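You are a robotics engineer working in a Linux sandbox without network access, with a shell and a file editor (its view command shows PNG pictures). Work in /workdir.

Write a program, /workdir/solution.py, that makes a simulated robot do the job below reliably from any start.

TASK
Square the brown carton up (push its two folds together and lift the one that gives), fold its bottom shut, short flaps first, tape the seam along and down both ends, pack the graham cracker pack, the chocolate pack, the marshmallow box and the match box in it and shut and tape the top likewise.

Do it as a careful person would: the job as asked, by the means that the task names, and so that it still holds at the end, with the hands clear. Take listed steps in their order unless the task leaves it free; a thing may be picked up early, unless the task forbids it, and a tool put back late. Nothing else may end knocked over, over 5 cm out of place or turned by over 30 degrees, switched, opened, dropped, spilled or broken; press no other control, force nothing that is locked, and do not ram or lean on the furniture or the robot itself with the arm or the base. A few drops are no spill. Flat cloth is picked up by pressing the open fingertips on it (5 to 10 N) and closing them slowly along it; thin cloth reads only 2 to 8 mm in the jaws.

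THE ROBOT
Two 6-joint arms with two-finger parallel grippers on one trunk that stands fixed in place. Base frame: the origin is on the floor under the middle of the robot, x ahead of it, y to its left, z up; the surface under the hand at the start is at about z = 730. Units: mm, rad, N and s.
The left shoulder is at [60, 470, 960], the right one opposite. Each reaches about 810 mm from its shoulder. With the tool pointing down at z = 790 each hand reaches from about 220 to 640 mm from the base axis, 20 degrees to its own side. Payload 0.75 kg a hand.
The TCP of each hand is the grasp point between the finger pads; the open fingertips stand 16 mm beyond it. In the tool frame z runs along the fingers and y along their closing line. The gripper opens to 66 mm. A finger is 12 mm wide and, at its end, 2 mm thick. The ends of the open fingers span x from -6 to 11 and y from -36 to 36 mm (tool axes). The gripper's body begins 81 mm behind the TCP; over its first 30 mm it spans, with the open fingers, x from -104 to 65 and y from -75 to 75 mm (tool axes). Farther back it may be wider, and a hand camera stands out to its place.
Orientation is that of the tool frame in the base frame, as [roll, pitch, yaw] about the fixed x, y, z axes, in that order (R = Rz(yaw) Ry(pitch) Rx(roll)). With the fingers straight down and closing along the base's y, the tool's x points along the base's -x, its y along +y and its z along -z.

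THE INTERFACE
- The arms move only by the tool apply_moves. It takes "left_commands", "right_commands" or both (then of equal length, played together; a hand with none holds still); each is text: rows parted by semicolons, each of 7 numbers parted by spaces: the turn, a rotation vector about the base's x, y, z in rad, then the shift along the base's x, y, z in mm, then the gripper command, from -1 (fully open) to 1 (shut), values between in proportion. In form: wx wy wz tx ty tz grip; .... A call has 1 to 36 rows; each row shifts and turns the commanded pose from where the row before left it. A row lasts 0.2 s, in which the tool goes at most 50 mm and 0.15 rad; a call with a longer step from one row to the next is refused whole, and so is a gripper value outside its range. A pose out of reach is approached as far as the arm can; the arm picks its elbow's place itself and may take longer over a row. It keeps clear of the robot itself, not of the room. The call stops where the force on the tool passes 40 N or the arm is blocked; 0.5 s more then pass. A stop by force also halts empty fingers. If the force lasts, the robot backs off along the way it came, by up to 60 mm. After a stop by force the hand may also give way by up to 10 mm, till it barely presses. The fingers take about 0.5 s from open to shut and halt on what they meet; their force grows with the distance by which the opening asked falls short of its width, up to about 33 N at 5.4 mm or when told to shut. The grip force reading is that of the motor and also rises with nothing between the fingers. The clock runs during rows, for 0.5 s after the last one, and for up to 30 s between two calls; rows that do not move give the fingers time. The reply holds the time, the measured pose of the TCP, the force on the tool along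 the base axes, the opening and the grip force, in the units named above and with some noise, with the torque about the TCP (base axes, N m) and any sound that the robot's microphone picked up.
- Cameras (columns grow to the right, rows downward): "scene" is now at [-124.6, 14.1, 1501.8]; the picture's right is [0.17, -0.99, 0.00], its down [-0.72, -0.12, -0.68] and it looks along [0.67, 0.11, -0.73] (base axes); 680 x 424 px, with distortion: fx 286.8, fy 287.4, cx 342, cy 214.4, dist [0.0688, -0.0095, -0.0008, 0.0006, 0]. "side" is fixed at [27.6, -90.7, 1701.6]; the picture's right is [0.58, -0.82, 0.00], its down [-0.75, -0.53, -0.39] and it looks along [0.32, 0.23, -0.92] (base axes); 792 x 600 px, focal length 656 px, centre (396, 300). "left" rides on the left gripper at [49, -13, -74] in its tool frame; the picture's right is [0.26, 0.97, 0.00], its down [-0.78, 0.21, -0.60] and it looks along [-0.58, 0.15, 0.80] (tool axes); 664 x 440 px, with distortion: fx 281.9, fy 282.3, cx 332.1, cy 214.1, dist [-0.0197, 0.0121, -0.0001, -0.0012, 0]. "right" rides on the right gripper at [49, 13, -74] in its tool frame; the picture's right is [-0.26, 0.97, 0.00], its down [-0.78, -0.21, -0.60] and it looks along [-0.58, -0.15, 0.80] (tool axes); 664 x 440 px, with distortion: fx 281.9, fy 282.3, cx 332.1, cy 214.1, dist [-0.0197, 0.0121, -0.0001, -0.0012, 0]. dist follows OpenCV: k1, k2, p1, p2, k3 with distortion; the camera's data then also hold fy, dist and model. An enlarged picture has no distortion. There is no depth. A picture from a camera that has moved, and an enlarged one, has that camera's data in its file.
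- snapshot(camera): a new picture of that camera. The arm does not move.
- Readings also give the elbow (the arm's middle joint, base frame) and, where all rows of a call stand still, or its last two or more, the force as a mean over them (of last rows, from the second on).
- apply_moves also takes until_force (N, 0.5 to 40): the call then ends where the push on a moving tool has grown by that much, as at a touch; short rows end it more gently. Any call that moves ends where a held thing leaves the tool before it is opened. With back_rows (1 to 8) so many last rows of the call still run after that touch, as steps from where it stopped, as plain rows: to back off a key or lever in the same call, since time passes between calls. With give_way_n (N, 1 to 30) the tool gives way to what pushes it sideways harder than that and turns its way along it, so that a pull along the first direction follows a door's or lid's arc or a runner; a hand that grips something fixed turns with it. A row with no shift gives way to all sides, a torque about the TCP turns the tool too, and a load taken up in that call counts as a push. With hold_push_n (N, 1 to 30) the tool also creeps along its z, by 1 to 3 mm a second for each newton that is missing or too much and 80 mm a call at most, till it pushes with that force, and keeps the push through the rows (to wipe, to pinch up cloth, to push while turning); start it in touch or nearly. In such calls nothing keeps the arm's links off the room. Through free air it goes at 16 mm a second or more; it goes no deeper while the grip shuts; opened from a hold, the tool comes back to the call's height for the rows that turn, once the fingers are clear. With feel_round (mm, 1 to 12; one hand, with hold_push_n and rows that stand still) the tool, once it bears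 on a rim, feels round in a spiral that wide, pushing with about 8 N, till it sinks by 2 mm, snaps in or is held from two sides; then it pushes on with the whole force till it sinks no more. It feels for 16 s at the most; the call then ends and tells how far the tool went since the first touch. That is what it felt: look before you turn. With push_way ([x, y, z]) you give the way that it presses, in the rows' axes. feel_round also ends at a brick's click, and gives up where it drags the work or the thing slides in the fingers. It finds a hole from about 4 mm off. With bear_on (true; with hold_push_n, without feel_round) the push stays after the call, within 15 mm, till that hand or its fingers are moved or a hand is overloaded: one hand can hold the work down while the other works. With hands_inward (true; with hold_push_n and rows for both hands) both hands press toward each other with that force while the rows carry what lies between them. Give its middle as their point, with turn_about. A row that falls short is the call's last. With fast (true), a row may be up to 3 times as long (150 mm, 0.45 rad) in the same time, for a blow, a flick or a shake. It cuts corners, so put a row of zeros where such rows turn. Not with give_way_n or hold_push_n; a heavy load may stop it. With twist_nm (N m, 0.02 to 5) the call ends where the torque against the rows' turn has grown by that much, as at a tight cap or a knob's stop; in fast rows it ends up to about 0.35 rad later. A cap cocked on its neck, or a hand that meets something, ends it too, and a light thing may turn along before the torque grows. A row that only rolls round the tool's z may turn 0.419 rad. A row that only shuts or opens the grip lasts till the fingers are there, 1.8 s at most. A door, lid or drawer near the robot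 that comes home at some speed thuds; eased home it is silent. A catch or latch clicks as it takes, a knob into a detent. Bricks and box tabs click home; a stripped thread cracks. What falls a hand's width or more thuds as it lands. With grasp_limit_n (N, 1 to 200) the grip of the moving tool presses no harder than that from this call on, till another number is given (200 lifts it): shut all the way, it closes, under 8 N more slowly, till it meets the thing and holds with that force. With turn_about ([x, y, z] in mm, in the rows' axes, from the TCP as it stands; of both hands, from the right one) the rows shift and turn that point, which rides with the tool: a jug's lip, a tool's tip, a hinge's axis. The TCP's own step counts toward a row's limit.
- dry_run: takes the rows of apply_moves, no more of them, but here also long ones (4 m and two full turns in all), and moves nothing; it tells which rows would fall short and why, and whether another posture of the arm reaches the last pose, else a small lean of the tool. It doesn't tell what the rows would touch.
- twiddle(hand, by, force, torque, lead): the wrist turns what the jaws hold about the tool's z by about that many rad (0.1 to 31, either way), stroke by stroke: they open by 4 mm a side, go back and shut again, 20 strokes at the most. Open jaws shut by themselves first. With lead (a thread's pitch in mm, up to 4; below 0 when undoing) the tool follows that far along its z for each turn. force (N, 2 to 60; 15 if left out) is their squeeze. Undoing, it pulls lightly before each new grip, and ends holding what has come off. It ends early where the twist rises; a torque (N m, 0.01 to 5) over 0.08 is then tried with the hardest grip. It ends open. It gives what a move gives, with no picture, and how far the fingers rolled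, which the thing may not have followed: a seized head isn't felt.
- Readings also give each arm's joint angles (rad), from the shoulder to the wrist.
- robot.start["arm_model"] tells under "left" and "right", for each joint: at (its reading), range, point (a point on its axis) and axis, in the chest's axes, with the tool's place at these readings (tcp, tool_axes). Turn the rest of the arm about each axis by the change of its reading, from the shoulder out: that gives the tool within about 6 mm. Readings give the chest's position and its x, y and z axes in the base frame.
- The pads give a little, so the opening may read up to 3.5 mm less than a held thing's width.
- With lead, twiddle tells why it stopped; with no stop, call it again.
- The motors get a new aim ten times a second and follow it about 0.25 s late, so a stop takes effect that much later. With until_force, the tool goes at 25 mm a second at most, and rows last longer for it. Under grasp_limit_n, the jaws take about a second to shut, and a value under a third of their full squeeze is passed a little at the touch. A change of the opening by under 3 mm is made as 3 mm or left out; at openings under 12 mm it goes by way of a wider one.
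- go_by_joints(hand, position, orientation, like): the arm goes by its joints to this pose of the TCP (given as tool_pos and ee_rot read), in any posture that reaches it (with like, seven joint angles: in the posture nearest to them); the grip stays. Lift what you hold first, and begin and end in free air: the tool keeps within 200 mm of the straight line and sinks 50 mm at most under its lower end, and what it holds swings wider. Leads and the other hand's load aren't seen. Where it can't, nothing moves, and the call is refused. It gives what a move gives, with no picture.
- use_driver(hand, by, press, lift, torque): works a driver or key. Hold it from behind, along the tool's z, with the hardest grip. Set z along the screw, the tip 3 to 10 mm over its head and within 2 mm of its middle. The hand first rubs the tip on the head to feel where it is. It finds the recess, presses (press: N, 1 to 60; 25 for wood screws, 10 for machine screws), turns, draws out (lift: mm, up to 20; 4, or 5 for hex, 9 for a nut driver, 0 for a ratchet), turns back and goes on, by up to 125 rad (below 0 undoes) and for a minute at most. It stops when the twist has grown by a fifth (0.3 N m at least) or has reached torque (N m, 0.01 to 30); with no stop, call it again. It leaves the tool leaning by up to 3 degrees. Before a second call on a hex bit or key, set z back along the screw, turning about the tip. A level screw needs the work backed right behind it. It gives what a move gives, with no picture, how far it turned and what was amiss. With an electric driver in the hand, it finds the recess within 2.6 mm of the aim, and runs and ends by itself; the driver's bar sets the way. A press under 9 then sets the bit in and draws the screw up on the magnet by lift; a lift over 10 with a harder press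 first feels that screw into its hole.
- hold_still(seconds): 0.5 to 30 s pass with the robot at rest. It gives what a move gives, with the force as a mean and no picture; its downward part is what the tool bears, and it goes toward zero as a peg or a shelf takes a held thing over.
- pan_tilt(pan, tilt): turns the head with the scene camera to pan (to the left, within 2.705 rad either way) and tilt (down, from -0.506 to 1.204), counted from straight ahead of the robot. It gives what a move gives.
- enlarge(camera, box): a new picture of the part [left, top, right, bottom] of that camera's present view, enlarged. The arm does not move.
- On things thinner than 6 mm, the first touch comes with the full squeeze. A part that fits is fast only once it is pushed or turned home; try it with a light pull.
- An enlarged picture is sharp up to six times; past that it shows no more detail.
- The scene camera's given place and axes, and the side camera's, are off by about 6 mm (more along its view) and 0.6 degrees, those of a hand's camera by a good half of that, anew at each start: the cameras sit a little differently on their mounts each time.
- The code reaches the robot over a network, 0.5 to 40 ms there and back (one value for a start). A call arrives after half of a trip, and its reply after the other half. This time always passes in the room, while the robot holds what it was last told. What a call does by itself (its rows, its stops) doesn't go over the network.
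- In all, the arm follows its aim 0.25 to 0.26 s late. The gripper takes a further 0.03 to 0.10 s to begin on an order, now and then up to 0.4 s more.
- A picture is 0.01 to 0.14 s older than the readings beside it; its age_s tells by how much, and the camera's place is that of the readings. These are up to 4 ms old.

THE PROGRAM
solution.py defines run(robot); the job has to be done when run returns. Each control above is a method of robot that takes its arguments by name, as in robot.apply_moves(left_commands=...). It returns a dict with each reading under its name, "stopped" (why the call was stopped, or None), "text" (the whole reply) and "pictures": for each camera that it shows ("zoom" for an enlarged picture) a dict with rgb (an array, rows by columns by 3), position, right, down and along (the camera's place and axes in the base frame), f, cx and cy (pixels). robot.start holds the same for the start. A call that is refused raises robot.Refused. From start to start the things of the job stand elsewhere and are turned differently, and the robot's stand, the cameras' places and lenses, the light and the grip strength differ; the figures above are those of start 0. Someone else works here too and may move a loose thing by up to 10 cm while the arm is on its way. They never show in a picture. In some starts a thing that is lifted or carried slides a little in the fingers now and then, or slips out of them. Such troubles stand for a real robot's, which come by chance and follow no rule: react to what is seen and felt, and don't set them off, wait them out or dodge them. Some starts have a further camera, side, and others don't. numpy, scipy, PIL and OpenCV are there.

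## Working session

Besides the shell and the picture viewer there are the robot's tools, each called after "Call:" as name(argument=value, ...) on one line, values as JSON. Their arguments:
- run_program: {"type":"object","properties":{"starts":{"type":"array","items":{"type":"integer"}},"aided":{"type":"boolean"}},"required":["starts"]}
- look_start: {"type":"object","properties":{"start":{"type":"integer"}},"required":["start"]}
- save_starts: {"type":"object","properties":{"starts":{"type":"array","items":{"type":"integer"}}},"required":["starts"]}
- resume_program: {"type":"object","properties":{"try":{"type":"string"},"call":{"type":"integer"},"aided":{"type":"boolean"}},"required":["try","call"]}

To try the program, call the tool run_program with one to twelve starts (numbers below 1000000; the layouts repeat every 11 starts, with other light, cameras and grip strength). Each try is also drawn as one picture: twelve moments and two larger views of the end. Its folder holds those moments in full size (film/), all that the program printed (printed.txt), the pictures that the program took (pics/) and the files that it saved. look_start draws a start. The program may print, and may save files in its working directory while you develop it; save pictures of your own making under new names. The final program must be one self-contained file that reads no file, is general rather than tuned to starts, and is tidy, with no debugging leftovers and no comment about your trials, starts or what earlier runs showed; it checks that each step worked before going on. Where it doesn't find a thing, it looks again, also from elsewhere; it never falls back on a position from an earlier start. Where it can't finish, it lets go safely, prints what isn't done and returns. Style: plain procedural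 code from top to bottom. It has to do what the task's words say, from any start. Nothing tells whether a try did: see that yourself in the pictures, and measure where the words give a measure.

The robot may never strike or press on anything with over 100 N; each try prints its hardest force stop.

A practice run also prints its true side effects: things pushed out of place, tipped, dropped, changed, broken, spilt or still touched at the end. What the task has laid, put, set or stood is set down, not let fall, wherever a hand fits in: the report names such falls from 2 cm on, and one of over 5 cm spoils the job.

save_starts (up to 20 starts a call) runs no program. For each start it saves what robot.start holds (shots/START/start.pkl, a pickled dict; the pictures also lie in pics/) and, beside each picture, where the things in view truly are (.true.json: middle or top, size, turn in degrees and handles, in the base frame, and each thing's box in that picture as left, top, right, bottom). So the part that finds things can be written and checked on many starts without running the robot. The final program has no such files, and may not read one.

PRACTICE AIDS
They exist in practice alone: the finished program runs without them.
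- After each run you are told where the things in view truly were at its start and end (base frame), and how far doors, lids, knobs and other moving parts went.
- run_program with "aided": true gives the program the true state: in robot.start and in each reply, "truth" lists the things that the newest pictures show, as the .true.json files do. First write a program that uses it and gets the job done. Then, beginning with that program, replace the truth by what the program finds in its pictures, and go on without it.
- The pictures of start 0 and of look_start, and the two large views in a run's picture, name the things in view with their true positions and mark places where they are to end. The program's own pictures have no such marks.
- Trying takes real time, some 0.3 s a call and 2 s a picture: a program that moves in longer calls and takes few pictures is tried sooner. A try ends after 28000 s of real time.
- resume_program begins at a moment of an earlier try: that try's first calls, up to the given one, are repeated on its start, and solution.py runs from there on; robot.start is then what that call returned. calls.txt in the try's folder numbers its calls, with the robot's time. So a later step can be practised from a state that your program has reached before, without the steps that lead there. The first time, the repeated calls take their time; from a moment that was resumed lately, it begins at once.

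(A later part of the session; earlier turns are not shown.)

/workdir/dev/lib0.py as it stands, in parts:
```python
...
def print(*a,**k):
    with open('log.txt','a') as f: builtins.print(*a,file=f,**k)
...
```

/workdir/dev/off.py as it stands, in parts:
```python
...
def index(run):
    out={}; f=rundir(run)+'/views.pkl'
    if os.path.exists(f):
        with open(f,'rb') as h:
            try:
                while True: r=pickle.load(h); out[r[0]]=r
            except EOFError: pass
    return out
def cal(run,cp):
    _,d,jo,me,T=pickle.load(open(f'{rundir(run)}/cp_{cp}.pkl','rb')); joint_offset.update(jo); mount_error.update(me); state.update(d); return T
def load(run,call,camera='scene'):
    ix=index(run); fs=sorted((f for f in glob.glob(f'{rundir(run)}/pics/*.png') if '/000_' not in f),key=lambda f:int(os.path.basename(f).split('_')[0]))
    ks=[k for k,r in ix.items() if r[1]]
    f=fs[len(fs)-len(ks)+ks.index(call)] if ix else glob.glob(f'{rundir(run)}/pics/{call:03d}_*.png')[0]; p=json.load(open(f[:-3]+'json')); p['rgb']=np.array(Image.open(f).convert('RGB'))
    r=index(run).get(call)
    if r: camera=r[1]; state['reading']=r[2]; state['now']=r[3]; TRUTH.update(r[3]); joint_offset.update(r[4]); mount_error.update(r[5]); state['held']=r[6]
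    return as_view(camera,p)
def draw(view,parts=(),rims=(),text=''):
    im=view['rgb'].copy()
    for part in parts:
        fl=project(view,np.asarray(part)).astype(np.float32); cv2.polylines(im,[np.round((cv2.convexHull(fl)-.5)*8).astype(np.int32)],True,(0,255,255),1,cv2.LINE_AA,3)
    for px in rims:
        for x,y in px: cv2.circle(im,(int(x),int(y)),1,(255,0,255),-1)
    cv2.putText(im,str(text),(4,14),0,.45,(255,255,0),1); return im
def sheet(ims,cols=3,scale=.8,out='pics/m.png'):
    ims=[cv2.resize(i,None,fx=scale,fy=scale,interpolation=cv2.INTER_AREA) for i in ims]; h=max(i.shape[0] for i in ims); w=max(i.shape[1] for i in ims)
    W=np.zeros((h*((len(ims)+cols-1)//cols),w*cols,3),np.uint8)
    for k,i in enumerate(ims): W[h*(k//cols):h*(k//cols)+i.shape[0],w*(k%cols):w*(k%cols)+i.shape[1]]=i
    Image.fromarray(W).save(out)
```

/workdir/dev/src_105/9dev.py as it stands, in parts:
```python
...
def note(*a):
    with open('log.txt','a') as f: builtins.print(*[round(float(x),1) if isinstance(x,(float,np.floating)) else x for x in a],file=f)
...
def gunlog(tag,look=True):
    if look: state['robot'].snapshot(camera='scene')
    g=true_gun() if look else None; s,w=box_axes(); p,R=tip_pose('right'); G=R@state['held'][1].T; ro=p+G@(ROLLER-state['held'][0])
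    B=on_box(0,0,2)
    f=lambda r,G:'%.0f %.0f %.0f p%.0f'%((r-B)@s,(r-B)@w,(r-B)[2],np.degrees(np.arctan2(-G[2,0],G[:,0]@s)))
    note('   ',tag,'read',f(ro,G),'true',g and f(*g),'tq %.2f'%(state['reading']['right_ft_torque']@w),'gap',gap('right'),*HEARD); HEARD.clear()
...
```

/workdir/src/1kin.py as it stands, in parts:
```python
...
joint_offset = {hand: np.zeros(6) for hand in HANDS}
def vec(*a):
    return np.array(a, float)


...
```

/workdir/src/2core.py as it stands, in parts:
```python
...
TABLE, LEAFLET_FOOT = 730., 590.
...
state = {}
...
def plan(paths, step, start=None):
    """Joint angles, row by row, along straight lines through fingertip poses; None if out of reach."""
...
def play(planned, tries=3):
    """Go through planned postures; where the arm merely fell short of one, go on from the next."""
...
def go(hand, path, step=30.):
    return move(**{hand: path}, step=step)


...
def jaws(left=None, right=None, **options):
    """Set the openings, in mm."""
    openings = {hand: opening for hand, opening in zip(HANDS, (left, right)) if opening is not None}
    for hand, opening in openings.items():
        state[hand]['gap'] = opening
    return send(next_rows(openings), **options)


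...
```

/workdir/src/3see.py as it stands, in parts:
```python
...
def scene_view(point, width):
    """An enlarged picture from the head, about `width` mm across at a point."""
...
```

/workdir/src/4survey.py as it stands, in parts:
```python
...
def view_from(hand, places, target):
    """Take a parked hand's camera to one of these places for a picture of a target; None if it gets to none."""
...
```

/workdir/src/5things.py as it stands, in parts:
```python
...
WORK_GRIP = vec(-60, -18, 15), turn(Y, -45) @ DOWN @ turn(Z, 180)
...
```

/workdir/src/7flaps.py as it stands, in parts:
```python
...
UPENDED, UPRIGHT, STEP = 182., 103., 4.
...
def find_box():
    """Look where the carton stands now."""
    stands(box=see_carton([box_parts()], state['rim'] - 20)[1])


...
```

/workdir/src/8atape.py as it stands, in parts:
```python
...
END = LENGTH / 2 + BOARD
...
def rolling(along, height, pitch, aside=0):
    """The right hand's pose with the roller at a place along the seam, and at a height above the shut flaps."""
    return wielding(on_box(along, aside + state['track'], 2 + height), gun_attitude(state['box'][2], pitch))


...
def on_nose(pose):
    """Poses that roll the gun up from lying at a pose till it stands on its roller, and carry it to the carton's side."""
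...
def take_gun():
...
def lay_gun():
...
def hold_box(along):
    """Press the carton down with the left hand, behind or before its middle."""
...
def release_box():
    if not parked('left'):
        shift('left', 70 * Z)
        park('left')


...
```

```bash
cd /workdir; cat dev/off.py; ls runs | tail -40; ls runs/105_start66/pics | tail -30
```

```text
# offline access to the pictures of runs
import glob,json,pickle,os,sys,numpy as np
from PIL import Image
os.chdir('/workdir')
exec(''.join(open(f).read() for f in sorted(glob.glob('src/*.py'))))
def note(*a): print(*[round(float(x),1) if isinstance(x,(float,np.floating)) else x for x in a])
def rundir(run): return sorted(glob.glob(f'runs/{run}*'))[0]
def index(run):
    out={}; f=rundir(run)+'/views.pkl'
    if os.path.exists(f):
        with open(f,'rb') as h:
            try:
                while True: r=pickle.load(h); out[r[0]]=r
            except EOFError: pass
    return out
def cal(run,cp):
    _,d,jo,me,T=pickle.load(open(f'{rundir(run)}/cp_{cp}.pkl','rb')); joint_offset.update(jo); mount_error.update(me); state.update(d); return T
def load(run,call,camera='scene'):
    ix=index(run); fs=sorted((f for f in glob.glob(f'{rundir(run)}/pics/*.png') if '/000_' not in f),key=lambda f:int(os.path.basename(f).split('_')[0]))
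    ks=[k for k,r in ix.items() if r[1]]
    f=fs[len(fs)-len(ks)+ks.index(call)] if ix else glob.glob(f'{rundir(run)}/pics/{call:03d}_*.png')[0]; p=json.load(open(f[:-3]+'json')); p['rgb']=np.array(Image.open(f).convert('RGB'))
    r=index(run).get(call)
    if r: camera=r[1]; state['reading']=r[2]; state['now']=r[3]; TRUTH.update(r[3]); joint_offset.update(r[4]); mount_error.update(r[5]); state['held']=r[6]
    return as_view(camera,p)
def draw(view,parts=(),rims=(),text=''):
    im=view['rgb'].copy()
    for part in parts:
        fl=project(view,np.asarray(part)).astype(np.float32); cv2.polylines(im,[np.round((cv2.convexHull(fl)-.5)*8).astype(np.int32)],True,(0,255,255),1,cv2.LINE_AA,3)
    for px in rims:
        for x,y in px: cv2.circle(im,(int(x),int(y)),1,(255,0,255),-1)
    cv2.putText(im,str(text),(4,14),0,.45,(255,255,0),1); return im
def sheet(ims,cols=3,scale=.8,out='pics/m.png'):
    ims=[cv2.resize(i,None,fx=scale,fy=scale,interpolation=cv2.INTER_AREA) for i in ims]; h=max(i.shape[0] for i in ims); w=max(i.shape[1] for i in ims)
    W=np.zeros((h*((len(ims)+cols-1)//cols),w*cols,3),np.uint8)
    for k,i in enumerate(ims): W[h*(k//cols):h*(k//cols)+i.shape[0],w*(k%cols):w*(k%cols)+i.shape[1]]=i
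    Image.fromarray(W).save(out)
103_start52
103_start53
103_start54
104_start27
104_start47
104_start49
104_start55
104_start56
104_start57
104_start58
104_start59
104_start60
104_start61
104_start62
104_start63
105_start27
105_start56
105_start61
105_start64
105_start65
105_start66
105_start67
105_start68
105_start69
105_start70
105_start71
105_start72
106_start100
106_start101
106_start102
106_start103
106_start104
106_start105
106_start106
106_start107
106_start108
106_start109
106_start110
106_start111
107_start66
385_zoom.json
385_zoom.png
387_zoom.json
387_zoom.png
388_zoom.json
388_zoom.png
389_zoom.json
389_zoom.png
392_zoom.json
392_zoom.png
394_zoom.json
394_zoom.png
395_zoom.json
395_zoom.png
396_zoom.json
396_zoom.png
398_zoom.json
398_zoom.png
400_zoom.json
400_zoom.png
401_zoom.json
401_zoom.png
402_zoom.json
402_zoom.png
404_zoom.json
404_zoom.png
406_zoom.json
406_zoom.png
407_zoom.json
407_zoom.png
```

```bash
cd /workdir && cat dev/build.py; cat > /tmp/v1.py <<'E'
exec(open('/workdir/dev/off.py').read())
cal('105_start66','fold_flaps')
ix=index('105_start66')
for k in sorted(ix):
    if 300<k<345: 
        g=[t for n,t in ix[k][3].items() if 'gun' in n]
        print(k,ix[k][1],g[:1])
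ims=[draw(load('105_start66',c)) for c in (327,331)]
sheet(ims,2,1.0)
E
python3 -W ignore /tmp/v1.py
```

```text
#!/usr/bin/env python3
# build.py [-r RUN CHECKPOINT] [-x extra.py] [-k] step step ...
import sys,glob,pickle,base64,zlib,py_compile,os
os.chdir('/workdir'); a=sys.argv[1:]; res='None'; extra=''; bye=True
while a and a[0][0]=='-':
    if a[0]=='-r':
        run=glob.glob(f'runs/{a[1]}*')[0]; b=open(f'{run}/cp_{a[2]}.pkl','rb').read(); res=repr(base64.b64encode(zlib.compress(b)).decode()); print('resume',run[5:],'call',pickle.loads(b)[0]); a=a[3:]
    elif a[0]=='-x': extra+=open(a[1]).read(); a=a[2:]
    elif a[0]=='-k': bye=False; a=a[1:]
if len(a)==1 and ':' in a[0]:
    allsteps=open('dev/steps.txt').read().split(); i,j=a[0].split(':'); a=allsteps[allsteps.index(i) if i else 0:allsteps.index(j)+1 if j else None]
open('solution.py','w').write(''.join(open(f).read() for f in sorted(glob.glob('src/*.py')))+extra+f'\nSTEPS={a!r}\nBYE={bye}\nRESUME={res}\n')
py_compile.compile('solution.py',doraise=True)
303 right [{'name': 'red tape gun', 'centre': [462.0, -465.0, 759.0], 'size': [307.0, 125.0, 58.0], 'yaw': 55.0, 'tilt': 0, 'foot_top_z': [730.0, 788.0], 'handles': [[423.0, -551.0, 759.0]]}]
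327 scene []
328 scene []
329 scene []
331 right [{'name': 'red tape gun', 'centre': [744.0, -544.0, 757.0], 'size': [307.0, 125.0, 58.0], 'yaw': 175.0, 'tilt': 176, 'foot_top_z': [717.0, 797.0], 'handles': [[835.0, -569.0, 751.0]]}]
333 scene []
334 scene []
335 scene []
337 right [{'name': 'red tape gun', 'centre': [744.0, -548.0, 758.0], 'size': [307.0, 125.0, 58.0], 'yaw': 175.0, 'tilt': 174, 'foot_top_z': [715.0, 800.0], 'handles': [[835.0, -573.0, 751.0]]}]
339 scene []
340 scene []
341 scene []
343 right [{'name': 'red tape gun', 'centre': [745.0, -548.0, 757.0], 'size': [307.0, 125.0, 58.0], 'yaw': 175.0, 'tilt': 176, 'foot_top_z': [718.0, 797.0], 'handles': [[836.0, -574.0, 751.0]]}]
```

View /workdir/pics/m.png

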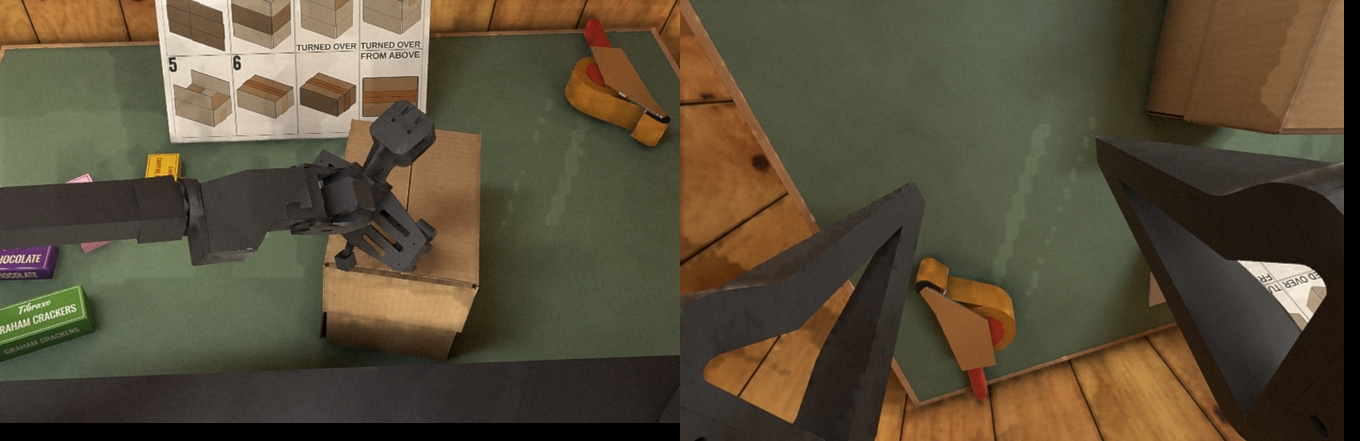

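```bash
cd /workdir && cat dev/steps.txt; cat dev/stubs.py; cat dev/mock.py | head -80; cat dev/tapestat.py; sed -n 1,60p src/7flaps.py
```

```text
survey make_room insist(square) insist(stand_up) insist(fold_flaps) tape_seam turn_over pack insist(*[fold_flaps]) tape_seam(*[]) tidy_up
def fit_outlines(rims,shapes,guess,spread,gates=None):
    shapes(np.asarray(guess,float)); return np.asarray(guess,float),np.asarray(spread,float)*.02,200*len(rims)
def calibrate(views,flat): return 200*len(views)
def rim(*a,**k): return np.zeros((100,2)),np.zeros((100,2))
W={n:np.r_[t['centre'][:2],t['yaw']] for n,t in T.items() if 'yaw' in t and 'centre' in t}
W['flat']=np.r_[placed(-115*X,W['brown carton'])[:2],W['brown carton'][2]]; seen={}
def find_flat():
    seen['flat']=seen.get('flat',0)+1
    return (BENCH+eval(__import__('os').environ.get('OFF','0')) if seen.get('dragged') else W['flat']),scene_view(vec(400,-60,TABLE),900)
def locate(model,view,guess): return np.asarray(guess,float)
def find_gun(): return seen.get('gun',W['red tape gun'])
def find_pack(name): seen['pack']=name; return W[name],scene_view(vec(400,-60,TABLE),900)
def best_spots(view,pose,size,spots,most):
    ok=lambda s: all(cv2.rotatedRectangleIntersection((tuple(s[:2]),tuple(size[:2]+(30,36)),s[2]),(tuple(W[n][:2]),tuple(PACKS[n][1][:2]),W[n][2]))[0]==0 for n in PACKS if n!=seen['pack'])
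    return sorted((s for s in spots if most==1 or ok(s)),key=lambda s:np.linalg.norm(s-pose)+200*(not ok(s)))
def share(view,parts,*c):
    p=np.asarray(parts)[0]; r=cv2.minAreaRect(p[:,:2].astype(np.float32))
    return float(all(cv2.rotatedRectangleIntersection(r,(tuple(W[n][:2]),tuple(PACKS[n][1][:2]),W[n][2]))[0]==0 for n in PACKS))
def creep(ways,most,give=4.,step=2.):
    if give==6: seen['dragged']=1
    move(**{h:(aim(h)[0]+w*min(most/2,14),aim(h)[1]) for h,w in ways.items()}); return True
_need=need
def need(c,t):
    if not c and not any(k in t for k in ('missed','did not get to','do not give','does not take','slipped')): _need(c,t)
_let=let_go; _take=take
def take(hand,model,pose,grip,*a,**k): seen['grip']=grip; return _take(hand,model,pose,grip,*a,**k)
def let_go(hand,*a,**k):
    p,R=aim(hand); K=R@seen['grip'][1].T; pose=np.r_[(p-K@seen['grip'][0])[:2],np.degrees(np.arctan2(K[1,0],K[0,0]))]
    if hand=='right': seen['gun']=pose
    else: W[seen['pack']]=pose
    _let(hand,*a,**k)
_play=play
def play(planned,**k):
    import inspect
    fn=next(f.function for f in inspect.stack(0)[1:] if f.function not in('move','go','shift','travel','swing','creep','park','let_go','<lambda>'))
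    for h,qs_ in planned.items():
        for q in qs_:
            p,R=forward(h,q); d=np.linalg.norm(p-WRIST*R[:,2]-SHOULDER[h]); m=min((q-JOINT_LOW).min(),(JOINT_HIGH-q).min()); hull=p+HAND_HULL@R.T
            deck=np.maximum(hull[:,0]-DECK_FRONT,hull[:,2]-DECK_TOP).min()
            o=REACH.setdefault((fn,h[0]),[0,9,999]); o[:]=max(o[0],d),min(o[1],m),min(o[2],deck)
    if 'q' in __import__('sys').argv: note('      ',fn,*[(h[0],round(np.linalg.norm(forward(h,v[-1])[0]-WRIST*forward(h,v[-1])[1][:,2]-SHOULDER[h])),np.round(v[-1],2).tolist()) for h,v in planned.items()])
    return _play(planned,**k)
REACH={}
def true_gun(): return None
if 'gun home' in state: seen['gun']=GUN_DOCK
def bare(*a):
    seen['bare']=seen.get('bare',0)+1
    return 'BARE' in __import__('os').environ and (seen['bare']-1)//3%7<6
def sight_gun():
    go('right', rolling(END + 5, 40, 80), step=12)
    return float(__import__('os').environ.get('SW',0))
_share=share
def share(view,parts,*c): return 0. if len(parts)==5 else 1. if __import__('inspect').stack(0)[1].function=='stow' else _share(view,parts,*c)
_lag=lag
def lag(hand):
    import inspect
    if inspect.stack(0)[1].function=='excess': return -SIDE[hand]*Y*max(0,88-np.linalg.norm(aim('left')[0]-aim('right')[0])/2)
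    return _lag(hand)

def see_carton(shapes,height):
    state['view']=scene_view(placed(height*Z,state['box']),680)
    fn=[f.function for f in __import__('inspect').stack(0)]
    k=next((k for k in ('stand_up','tip_over','set_upright') if k in fn),None); seen[k]=seen.get(k,-1)+1
    return (0 if len(shapes)==1 else seen[k] if k!='set_upright' else 1-seen[k]),np.asarray(state['box'],float)
def moved(): pass

def table_top(view,height=0): return (PLAN[...,0]>float(__import__('os').environ.get('EDGE',230))).astype(np.uint8)
def fit_carton(*a): return None
_gap=gap
def gap(hand): return 22. if __import__('inspect').stack(0)[1].function=='lay_gun' else _gap(hand)
_shift=shift
def shift(hand,by,step=30.):
    if __import__('inspect').stack(0)[1].function=='slide' and by[2]==0: W[seen['pack']]=W[seen['pack']]+.88*by; seen.pop('dragged',0) if 0 else 0
    return _shift(hand,by,step)
def creep(ways,most,give=4.,step=2.,push=0):
    if give==6: seen['dragged']=1
    move(**{h:(aim(h)[0]+w*(22-float(__import__('os').environ.get('LEVEL',0)) if most==36 else min(most/2,14)),aim(h)[1]) for h,w in ways.items()}); return True
for _n,_v in eval(__import__('os').environ.get('PUT','{}')).items(): W[next(n for n in W if n.startswith(_n))]=vec(*_v)
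_go=go
def go(hand,path,step=30.):
    if __import__('inspect').stack(0)[1].function=='slide' and step==6:
        W[seen['pack']]=W[seen['pack']]+.88*(path[0]-aim('left')[0])*vec(1,1,0)
    return _go(hand,path,step)
def has_slid(*a): return False
import sys,pickle,json,glob,os,numpy as np,traceback
os.makedirs('/tmp/mock',exist_ok=True); os.chdir('/tmp/mock')
def one(st):
    if os.path.exists('log.txt'): os.remove('log.txt')
    G={}; exec(compile(open('/workdir/solution.py').read(),'solution.py','exec'),G)
    start=pickle.load(open(f'/workdir/shots/{st}/start.pkl','rb')); T={}
    for f in glob.glob(f'/workdir/shots/{st}/pics/*.true.json'):
        for t in json.load(open(f))['things']: T[t['name']]=t
    GUN={2:(470,-415,5),4:(535,-439,-3),5:(438,-366,33),7:(480,-440,5),8:(414,-388,-8),9:(420,-400,10),10:(474,-416,10)}
    if 'red tape gun' not in T: g=GUN[st]; T['red tape gun']=dict(name='red tape gun',centre=[g[0],g[1],759],yaw=g[2],tilt=0)
    start['truth']=list(T.values())
    class Rb:
        class Refused(Exception): pass
        def __init__(s): s.start=start; s.r=dict(start); s.r['stopped']=None; s.r['text']=''; s.n=0
        def put(s,h):
            q=G['state'][h]['q']-G['joint_offset'][h]; p,R=G['forward'](h,q)
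            s.r[h+'_tool_pos']=list(p); s.r[h+'_ee_rot']=list(G['Rotation'].from_matrix(R).as_euler('xyz'))
            s.r[h+'_joint angles']=list(np.insert(q*G['JOINT_SIGN'][h],2,0)); s.r[h+'_finger_gap']=G['state'][h]['gap']
        def apply_moves(s,**k):
            s.n+=1
            for h in('left','right'):
                if h+'_commands' in k:
                    A=np.array([[float(x) for x in r.split()] for r in k[h+'_commands'].split(';')])
                    if np.linalg.norm(A[:,3:6],axis=1).max()>50 or np.linalg.norm(A[:,:3],axis=1).max()>.15: print('ROW TOO LONG')
                s.put(h)
            s.r['t']=round(s.r['t']+.5+.2*len(A),1); return dict(s.r)
        def enlarge(s,camera,box):
            assert box[2]>box[0] and box[3]>box[1] and min(box)>=0,box
            return {'pictures':{'zoom':start['pictures'][camera]},'truth':start['truth']}
        def snapshot(s,camera): return {'pictures':{camera:start['pictures'][camera]},'truth':start['truth']}
        def __getattr__(s,n): return lambda **k: dict(s.r,pictures=None)
    rb=Rb()
    if G['RESUME']:
        _,d,jo,_,_=pickle.loads(G['zlib'].decompress(G['base64'].b64decode(G['RESUME']))); G['state'].update(d); G['joint_offset'].update(jo); rb.put('left'); rb.put('right'); start.update(rb.r)
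    G['T']=T; exec(open('/workdir/dev/stubs.py').read(),G)
    G['run'](rb); L=open('log.txt').read()
    print(st,[l for l in L.split('\n') if l.startswith('FAILED')] or 'ok',rb.n,'moves',rb.r['t'],'s')
    if 'v' in sys.argv: print(L)
    print('   tight:',*[f'{k[0]}/{k[1]} r{v[0]:.0f} j{v[1]:.2f} d{v[2]:.0f};' for k,v in G['REACH'].items() if (v[0]>585 or v[1]<.15 or v[2]<15) and k[0]!='survey'])
for a in sys.argv[1:]:
    if a=='all': [one(s) for s in range(11)]
    elif a not in 'vq': one(int(a))
import re,sys,glob,numpy as np
for pre in sys.argv[1:]:
  for d in sorted(glob.glob(f'/workdir/runs/{pre}*')):
    L=open(d+'/log.txt').read().replace('\n  7','  7').split('\n'); row=None; box=None
    for l in L:
        m=re.search(r'box scene \[([^\]]*)\].*true \[([^\]]*)\]',l)
        if m:
            e=np.array(m[1].split(),float); t=np.array(m[2].split(),float); a=np.radians(e[2]); box=(-np.sin(a)*(e[0]-t[0])+np.cos(a)*(e[1]-t[1]),np.cos(a)*(e[0]-t[0])+np.sin(a)*(e[1]-t[1]),e)
        if l.startswith('   gun') and 'tape' in step: row=[d[-11:].replace('start',''),'up' if '(' in step else 'dn']
        if l.startswith('=='): step=l.split()[1]
        if row is None: continue
        n=l.count('rip')
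        m=re.match(r'\s+(up|top|down|press) ?(-?\d*) read (\S+) (\S+) (\S+) p\S+ true (None|(\S+) (\S+) (\S+) p(\S+)) tq (\S+) gap (\S+)',l)
        if m and m[6]!='None': row.append('%s y%+.0f z%s/%s q%s R%d%s|'%(m[1][0],float(m[8])+box[0],m[5],m[9],m[11],n,'S'*('snap' in l)))
        elif m: row.append('%s%s%s'%(m[1][0],m[2],'r'*n))
        if l.startswith('   swung'): row.append('s'+l.split()[1])
        if 'TROUBLE' in l or l.startswith('=='): print(*row,'BARE' if 'bare' in l else l[:60] if 'TROU' in l else ''); row=None


# ---------------------------------------------------------------- folding the flaps

# Height of the upper long flaps' creases above the table; the short flaps' lie a little lower.
UPENDED, UPRIGHT, STEP = 182., 103., 4.
# Poses of the standing carton: its middle, and the yaw of its seam.
FLAP_STATION = vec(372, -45, -45)
TAPE_STATION = {UPENDED: vec(365, -120, -12), UPRIGHT: vec(400, -115, -12)}


def standing(rim_height, short, long):
    """The standing carton, with its upper flaps bent inward by these angles."""
    parts = [block(vec(LENGTH + 2 * BOARD, WIDTH + 2 * BOARD, rim_height - 6))]
    for yaw, angle in ((0, short), (180, short), (-90, long), (90, long)):
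        reach, half, crease = (WIDTH / 2, LENGTH / 2 - 2, rim_height - 2) if yaw % 180 else (LENGTH / 2, WIDTH / 2 - 3, rim_height - 6)
        end = (-reach + FLAP * np.sin(np.radians(angle)), crease + FLAP * np.cos(np.radians(angle)))
        parts.append(np.array(slab((-reach, crease), end, half)) @ turn(Z, yaw).T)
    return parts


def stands(**news):
    """Note the standing carton's pose (box), its rim's height, or how far its short or long flaps are bent inward."""
    state.update(news)
    flare = FLAP * np.sin(np.radians(max(0, -state['long'])))
    size = vec(LENGTH / 2 + 5, WIDTH / 2 + 5 + flare, state['rim'] + 5 + FLAP * (state['long'] < 80))
    state['bulk'] = placed(0 * Z, state['box']), box_axes()[0], size


def fit_carton(view, shapes, yaws=(0,)):
    """Which of these shapes the carton has in a view, and its pose; None if none of them fits."""
    for beyond in (('table', 'paper'), ('table', 'shade', 'paper')):
        rims = [(view, 0, *rim(view, ('card',), beyond, most=500))]
        fits = [(*fit_outlines(rims, lambda pose: [placed(parts, pose)], state['box'] + yaw * Z, (20, 20, 8), (gate, 25, 10, 5, 3)), k)
                for k, parts in enumerate(shapes) for yaw in yaws for gate in (30, 110)]
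        pose, doubt, count, shape = max(fits, key=lambda fit: fit[2])
        empty = share(view, placed(shapes[shape], pose), 'table')
        note('   box', view['camera'], pose, doubt, [fit[2] for fit in fits], len(rims[0][2]), round(100 * empty), 'true', true_box())
        if count > 60 and empty < 0.1 and doubt.max() < 4:
            return shape, pose
    return None


def see_carton(shapes, height):
    """Look for the carton, first as it last stood, then turned any way."""
    for view in looks(placed(height * Z, state['box']), 680):
        found = fit_carton(view, shapes)
        if not found or np.abs(found[1] - state['box']).max() > 15:
            found = fit_carton(view, shapes, range(-60, 91, 30))
        if found:
            return found
    raise Trouble('the carton is not in sight')


def box_parts():
    return standing(state['rim'], state['short'], state['long'])


def find_box():
    """Look where the carton stands now."""
```

```bash
cd /workdir && cat > dev/x_drop.py <<'E'

def gun_truth():
    for n,t in state.get('now',{}).items():
        if n.endswith('tape gun') and 'handles' in t: return t['centre'],t['yaw'],t['tilt'],t['handles'][0]
def DROP(frac=None):
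    rng=np.random.default_rng(int(abs(joint_offset['left'][3])*1e7)+CALLS[0])
    frac=rng.uniform(0,1) if frac is None else frac
    release_box(); find_box(); hold_box(-45)
    pose=take_gun(); state.update(held=WORK_GRIP,track=0)
    poses=on_nose(pose)
    go('right',poses[:-2],step=15)
    pl=plan({'right':poses[-2:]+[rolling(END+15,max(40,UPENDED-state['rim']),80,-80),rolling(END+5,40,80)]},15)['right']
    n=1+int(frac*(len(pl)-1)); ok=play({'right':pl[:n]})
    note('DROP at row',n,'of',len(pl),ok); gunlog('before drop',False)
    jaws(right=66); state['robot'].hold_still(seconds=1.5)
    lay_gun()
def SHOW():
    v=scene_view(vec(600,-380,TABLE),1100); note('   REST',gun_truth(),'call',CALLS[0])
    for tgt in (vec(650,-400,TABLE),):
        v=view_from('right',[vec(x,-400-y,1100) for x in (450,380) for y in (0,100)],tgt); note('   REST',gun_truth(),'call',CALLS[0])
    g=gun_truth()
    if g:
        scene_view(vec(*g[0]),500); scene_view(vec(480,-420,TABLE),700)
        view_from('right',[vec(min(g[0][0],x),g[0][1]-y,z) for x in (560,480,400) for y in (0,80) for z in (1000,)],vec(*g[0]))
E
python3 dev/build.py -k -x dev/x_drop.py survey make_room 'insist(square)' 'insist(stand_up)' 'insist(fold_flaps)' tape_seam DROP SHOW && python3 -W ignore dev/mock.py 8 0
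```

```text
8 ok 214 moves 567.4 s
   tight: fold_short/r r588 j0.29 d208;
0 ok 246 moves 614.4 s
   tight: take/l r584 j0.15 d118; fold_short/r r588 j0.29 d208;
```

Call:
run_program(starts=[110,56,57,47,59,49,61,62,63,64,65,101], aided=true)

```text
start 110: the program ran to its end; ended at 825 s after 501 calls; force stops 0; side effects: campfire box back bottom is still touched; campfire box front bottom is still touched; picture: runs/108_start110/film.png
truly, at the start (base frame, mm): brown carton middle [384.0, -29.0, 732.0], turned -94.0 degrees; graham cracker pack middle [295.0, 337.0, 750.0], turned -72.0 degrees; brown carton inside top [340.0, -26.0, 813.0], turned -94.0 degrees; chocolate pack middle [383.0, 172.0, 743.0], turned -79.0 degrees; marshmallow box middle [476.0, 308.0, 751.0], turned -150.0 degrees; match box middle [539.0, 140.0, 743.0], turned 140.0 degrees; brown carton left wall middle [386.0, 6.0, 738.0], turned to 2.0 degrees (shut 90.0, open 0.0); brown carton front bottom flap middle [293.0, -23.0, 732.0], turned to 0.0 degrees (shut 90.0, open 0.0); brown carton left bottom flap middle [299.0, 12.0, 738.0], turned to 0.0 degrees (shut 90.0, open 0.0); brown carton back wall middle [373.0, -188.0, 741.0], turned to 178.0 degrees (shut 90.0, open 0.0); brown carton back bottom flap middle [282.0, -182.0, 741.0], turned to 0.0 degrees (shut 90.0, open 0.0); brown carton left top flap middle [474.0, 0.0, 738.0], turned to 0.0 degrees (shut 90.0, open 0.0); brown carton front top flap middle [475.0, -35.0, 732.0], turned to 0.0 degrees (shut 90.0, open 0.0); brown carton back top flap middle [464.0, -195.0, 741.0], turned to 0.0 degrees (shut 90.0, open 0.0); leaflet middle [728.0, -8.0, 863.0], turned -90.0 degrees
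truly, at the end (base frame, mm): brown carton middle [378.0, -59.0, 861.0], turned 167.0 degrees; graham cracker pack middle [295.0, 337.0, 750.0], turned -72.0 degrees; brown carton inside top [360.0, -138.0, 906.0], turned 167.0 degrees; chocolate pack middle [402.0, 405.0, 743.0], turned -90.0 degrees; marshmallow box middle [476.0, 308.0, 751.0], turned -150.0 degrees; match box middle [541.0, 204.0, 743.0], turned 180.0 degrees; brown carton right bottom flap middle [285.0, -122.0, 908.0], turned to 90.0 degrees (shut 90.0, open 0.0); brown carton front bottom flap middle [369.0, -98.0, 912.0], turned to 90.3 degrees (shut 90.0, open 0.0); brown carton back bottom flap middle [350.0, -178.0, 912.0], turned to 90.3 degrees (shut 90.0, open 0.0); brown carton right wall middle [245.0, -112.0, 861.0], turned to 89.5 degrees (shut 90.0, open 0.0); brown carton back wall middle [341.0, -218.0, 861.0], turned to 90.5 degrees (shut 90.0, open 0.0); brown carton left bottom flap middle [434.0, -155.0, 908.0], turned to 90.0 degrees (shut 90.0, open 0.0); brown carton right top flap middle [245.0, -112.0, 774.0], turned to 0.0 degrees (shut 90.0, open 0.0); brown carton left wall middle [473.0, -164.0, 861.0], turned to 89.5 degrees (shut 90.0, open 0.0); brown carton front top flap middle [378.0, -56.0, 770.0], turned to -3.1 degrees (shut 90.0, open 0.0); brown carton back top flap middle [341.0, -215.0, 770.0], turned to 4.0 degrees (shut 90.0, open 0.0)
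truly, parts that move: brown carton left wall turns from 90 (shut) to 0 (open) degrees: 2 at the start, 2 to 135 on the way, 89.5 at the end; brown carton front bottom flap turns from 90 (shut) to 0 (open) degrees: 0 at the start, 0 to 90.3 on the way, 90.3 at the end; brown carton left bottom flap turns from 90 (shut) to 0 (open) degrees: 0 at the start, 0 to 143.5 on the way, 90 at the end; brown carton back wall turns from 90 (shut) to 0 (open) degrees: 178 at the start, 45 to 178 on the way, 90.5 at the end; brown carton back bottom flap turns from 90 (shut) to 0 (open) degrees: 0 at the start, -13.6 to 90.3 on the way, 90.3 at the end; brown carton left top flap turns from 90 (shut) to 0 (open) degrees: 0 at the start, 0 to 0 on the way, 0 at the end; brown carton front top flap turns from 90 (shut) to 0 (open) degrees: 0 at the start, -4.4 to 1.6 on the way, -3.1 at the end; brown carton back top flap turns from 90 (shut) to 0 (open) degrees: 0 at the start, -3.4 to 5.7 on the way, 4 at the end

start 56: the program ran to its end; ended at 760 s after 430 calls; force stops 1, the hardest at 41 N; side effects: campfire box back bottom is still touched; campfire box front bottom is still touched; picture: runs/108_start56/film.png
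truly, at the start (base frame, mm): brown carton middle [377.0, 23.0, 732.0], turned -57.0 degrees; graham cracker pack middle [358.0, 307.0, 750.0], turned 100.0 degrees; brown carton inside top [339.0, -1.0, 813.0], turned -57.0 degrees; chocolate pack middle [549.0, 248.0, 743.0], turned -86.0 degrees; marshmallow box middle [448.0, 300.0, 751.0], turned -83.0 degrees; match box middle [658.0, 205.0, 743.0], turned 140.0 degrees; brown carton left bottom flap middle [284.0, 5.0, 738.0], turned to 0.0 degrees (shut 90.0, open 0.0); brown carton front bottom flap middle [300.0, -26.0, 732.0], turned to 0.0 degrees (shut 90.0, open 0.0); brown carton left wall middle [358.0, 53.0, 738.0], turned to 2.0 degrees (shut 90.0, open 0.0); brown carton back bottom flap middle [387.0, -161.0, 741.0], turned to 0.0 degrees (shut 90.0, open 0.0); brown carton left top flap middle [431.0, 100.0, 738.0], turned to 0.0 degrees (shut 90.0, open 0.0); brown carton back wall middle [463.0, -111.0, 741.0], turned to 178.0 degrees (shut 90.0, open 0.0); brown carton front top flap middle [453.0, 73.0, 732.0], turned to 0.0 degrees (shut 90.0, open 0.0); brown carton back top flap middle [540.0, -62.0, 741.0], turned to 0.0 degrees (shut 90.0, open 0.0)
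truly, at the end (base frame, mm): brown carton middle [374.0, -51.0, 861.0], turned 169.0 degrees; graham cracker pack middle [358.0, 307.0, 750.0], turned 100.0 degrees; brown carton inside top [359.0, -131.0, 906.0], turned 169.0 degrees; chocolate pack middle [549.0, 248.0, 743.0], turned -86.0 degrees; marshmallow box middle [448.0, 300.0, 751.0], turned -83.0 degrees; match box middle [595.0, 391.0, 743.0], turned 91.0 degrees; brown carton right bottom flap middle [284.0, -117.0, 908.0], turned to 90.0 degrees (shut 90.0, open 0.0); brown carton front bottom flap middle [367.0, -91.0, 912.0], turned to 90.3 degrees (shut 90.0, open 0.0); brown carton back bottom flap middle [351.0, -172.0, 912.0], turned to 90.3 degrees (shut 90.0, open 0.0); brown carton right wall middle [244.0, -110.0, 861.0], turned to 90.0 degrees (shut 90.0, open 0.0); brown carton back wall middle [344.0, -212.0, 861.0], turned to 90.0 degrees (shut 90.0, open 0.0); brown carton left bottom flap middle [434.0, -146.0, 908.0], turned to 90.0 degrees (shut 90.0, open 0.0); brown carton right top flap middle [244.0, -110.0, 774.0], turned to -0.0 degrees (shut 90.0, open 0.0); brown carton left wall middle [474.0, -153.0, 861.0], turned to 90.0 degrees (shut 90.0, open 0.0); brown carton front top flap middle [375.0, -50.0, 770.0], turned to -1.9 degrees (shut 90.0, open 0.0); brown carton back top flap middle [344.0, -209.0, 770.0], turned to 4.4 degrees (shut 90.0, open 0.0)
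truly, parts that move: brown carton left bottom flap turns from 90 (shut) to 0 (open) degrees: 0 at the start, 0 to 143.4 on the way, 90 at the end; brown carton front bottom flap turns from 90 (shut) to 0 (open) degrees: 0 at the start, 0 to 90.3 on the way, 90.3 at the end; brown carton left wall turns from 90 (shut) to 0 (open) degrees: 2 at the start, 2 to 135 on the way, 90 at the end; brown carton back bottom flap turns from 90 (shut) to 0 (open) degrees: 0 at the start, -13.8 to 90.3 on the way, 90.3 at the end; brown carton left top flap turns from 90 (shut) to 0 (open) degrees: 0 at the start, 0 to 0 on the way, 0 at the end; brown carton back wall turns from 90 (shut) to 0 (open) degrees: 178 at the start, 45 to 178 on the way, 90 at the end; brown carton front top flap turns from 90 (shut) to 0 (open) degrees: 0 at the start, -5.4 to 2.6 on the way, -1.9 at the end; brown carton back top flap turns from 90 (shut) to 0 (open) degrees: 0 at the start, -1.8 to 7.3 on the way, 4.4 at the end

start 57: the program ran to its end; ended at 854 s after 509 calls; force stops 0; side effects: campfire box back bottom is still touched; campfire box front bottom is still touched; picture: runs/108_start57/film.png
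truly, at the start (base frame, mm): brown carton middle [439.0, -80.0, 732.0], turned -119.0 degrees; graham cracker pack middle [489.0, 311.0, 750.0], turned 13.0 degrees; brown carton inside top [400.0, -59.0, 813.0], turned -119.0 degrees; chocolate pack middle [403.0, 165.0, 743.0], turned -96.0 degrees; marshmallow box middle [642.0, 262.0, 751.0], turned 76.0 degrees; match box middle [525.0, 90.0, 743.0], turned -6.0 degrees; brown carton front bottom flap middle [359.0, -36.0, 732.0], turned to 0.0 degrees (shut 90.0, open 0.0); brown carton left bottom flap middle [379.0, -7.0, 738.0], turned to 0.0 degrees (shut 90.0, open 0.0); brown carton left wall middle [456.0, -49.0, 738.0], turned to 2.0 degrees (shut 90.0, open 0.0); brown carton back bottom flap middle [283.0, -177.0, 741.0], turned to 0.0 degrees (shut 90.0, open 0.0); brown carton back wall middle [363.0, -221.0, 741.0], turned to 178.0 degrees (shut 90.0, open 0.0); brown carton right bottom flap middle [269.0, -210.0, 735.0], turned to -0.0 degrees (shut 90.0, open 0.0); brown carton left top flap middle [533.0, -91.0, 738.0], turned to 0.0 degrees (shut 90.0, open 0.0); brown carton front top flap middle [519.0, -124.0, 732.0], turned to 0.0 degrees (shut 90.0, open 0.0); brown carton back top flap middle [443.0, -264.0, 741.0], turned to 0.0 degrees (shut 90.0, open 0.0); leaflet middle [726.0, -72.0, 863.0], turned -96.0 degrees
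truly, at the end (base frame, mm): brown carton middle [382.0, -47.0, 861.0], turned 168.0 degrees; graham cracker pack middle [489.0, 311.0, 750.0], turned 13.0 degrees; brown carton inside top [366.0, -127.0, 906.0], turned 168.0 degrees; chocolate pack middle [382.0, 231.0, 743.0], turned -90.0 degrees; marshmallow box middle [603.0, 432.0, 751.0], turned -1.0 degrees; match box middle [542.0, 209.0, 743.0], turned -1.0 degrees; brown carton right bottom flap middle [291.0, -112.0, 908.0], turned to 90.0 degrees (shut 90.0, open 0.0); brown carton front bottom flap middle [374.0, -87.0, 912.0], turned to 90.3 degrees (shut 90.0, open 0.0); brown carton back bottom flap middle [358.0, -168.0, 912.0], turned to 90.3 degrees (shut 90.0, open 0.0); brown carton right wall middle [251.0, -104.0, 861.0], turned to 90.0 degrees (shut 90.0, open 0.0); brown carton back wall middle [349.0, -208.0, 861.0], turned to 90.0 degrees (shut 90.0, open 0.0); brown carton left bottom flap middle [440.0, -143.0, 908.0], turned to 90.0 degrees (shut 90.0, open 0.0); brown carton right top flap middle [251.0, -104.0, 774.0], turned to 0.0 degrees (shut 90.0, open 0.0); brown carton front top flap middle [383.0, -45.0, 770.0], turned to -3.1 degrees (shut 90.0, open 0.0); brown carton left wall middle [480.0, -151.0, 861.0], turned to 90.0 degrees (shut 90.0, open 0.0); brown carton back top flap middle [350.0, -205.0, 770.0], turned to 4.4 degrees (shut 90.0, open 0.0)
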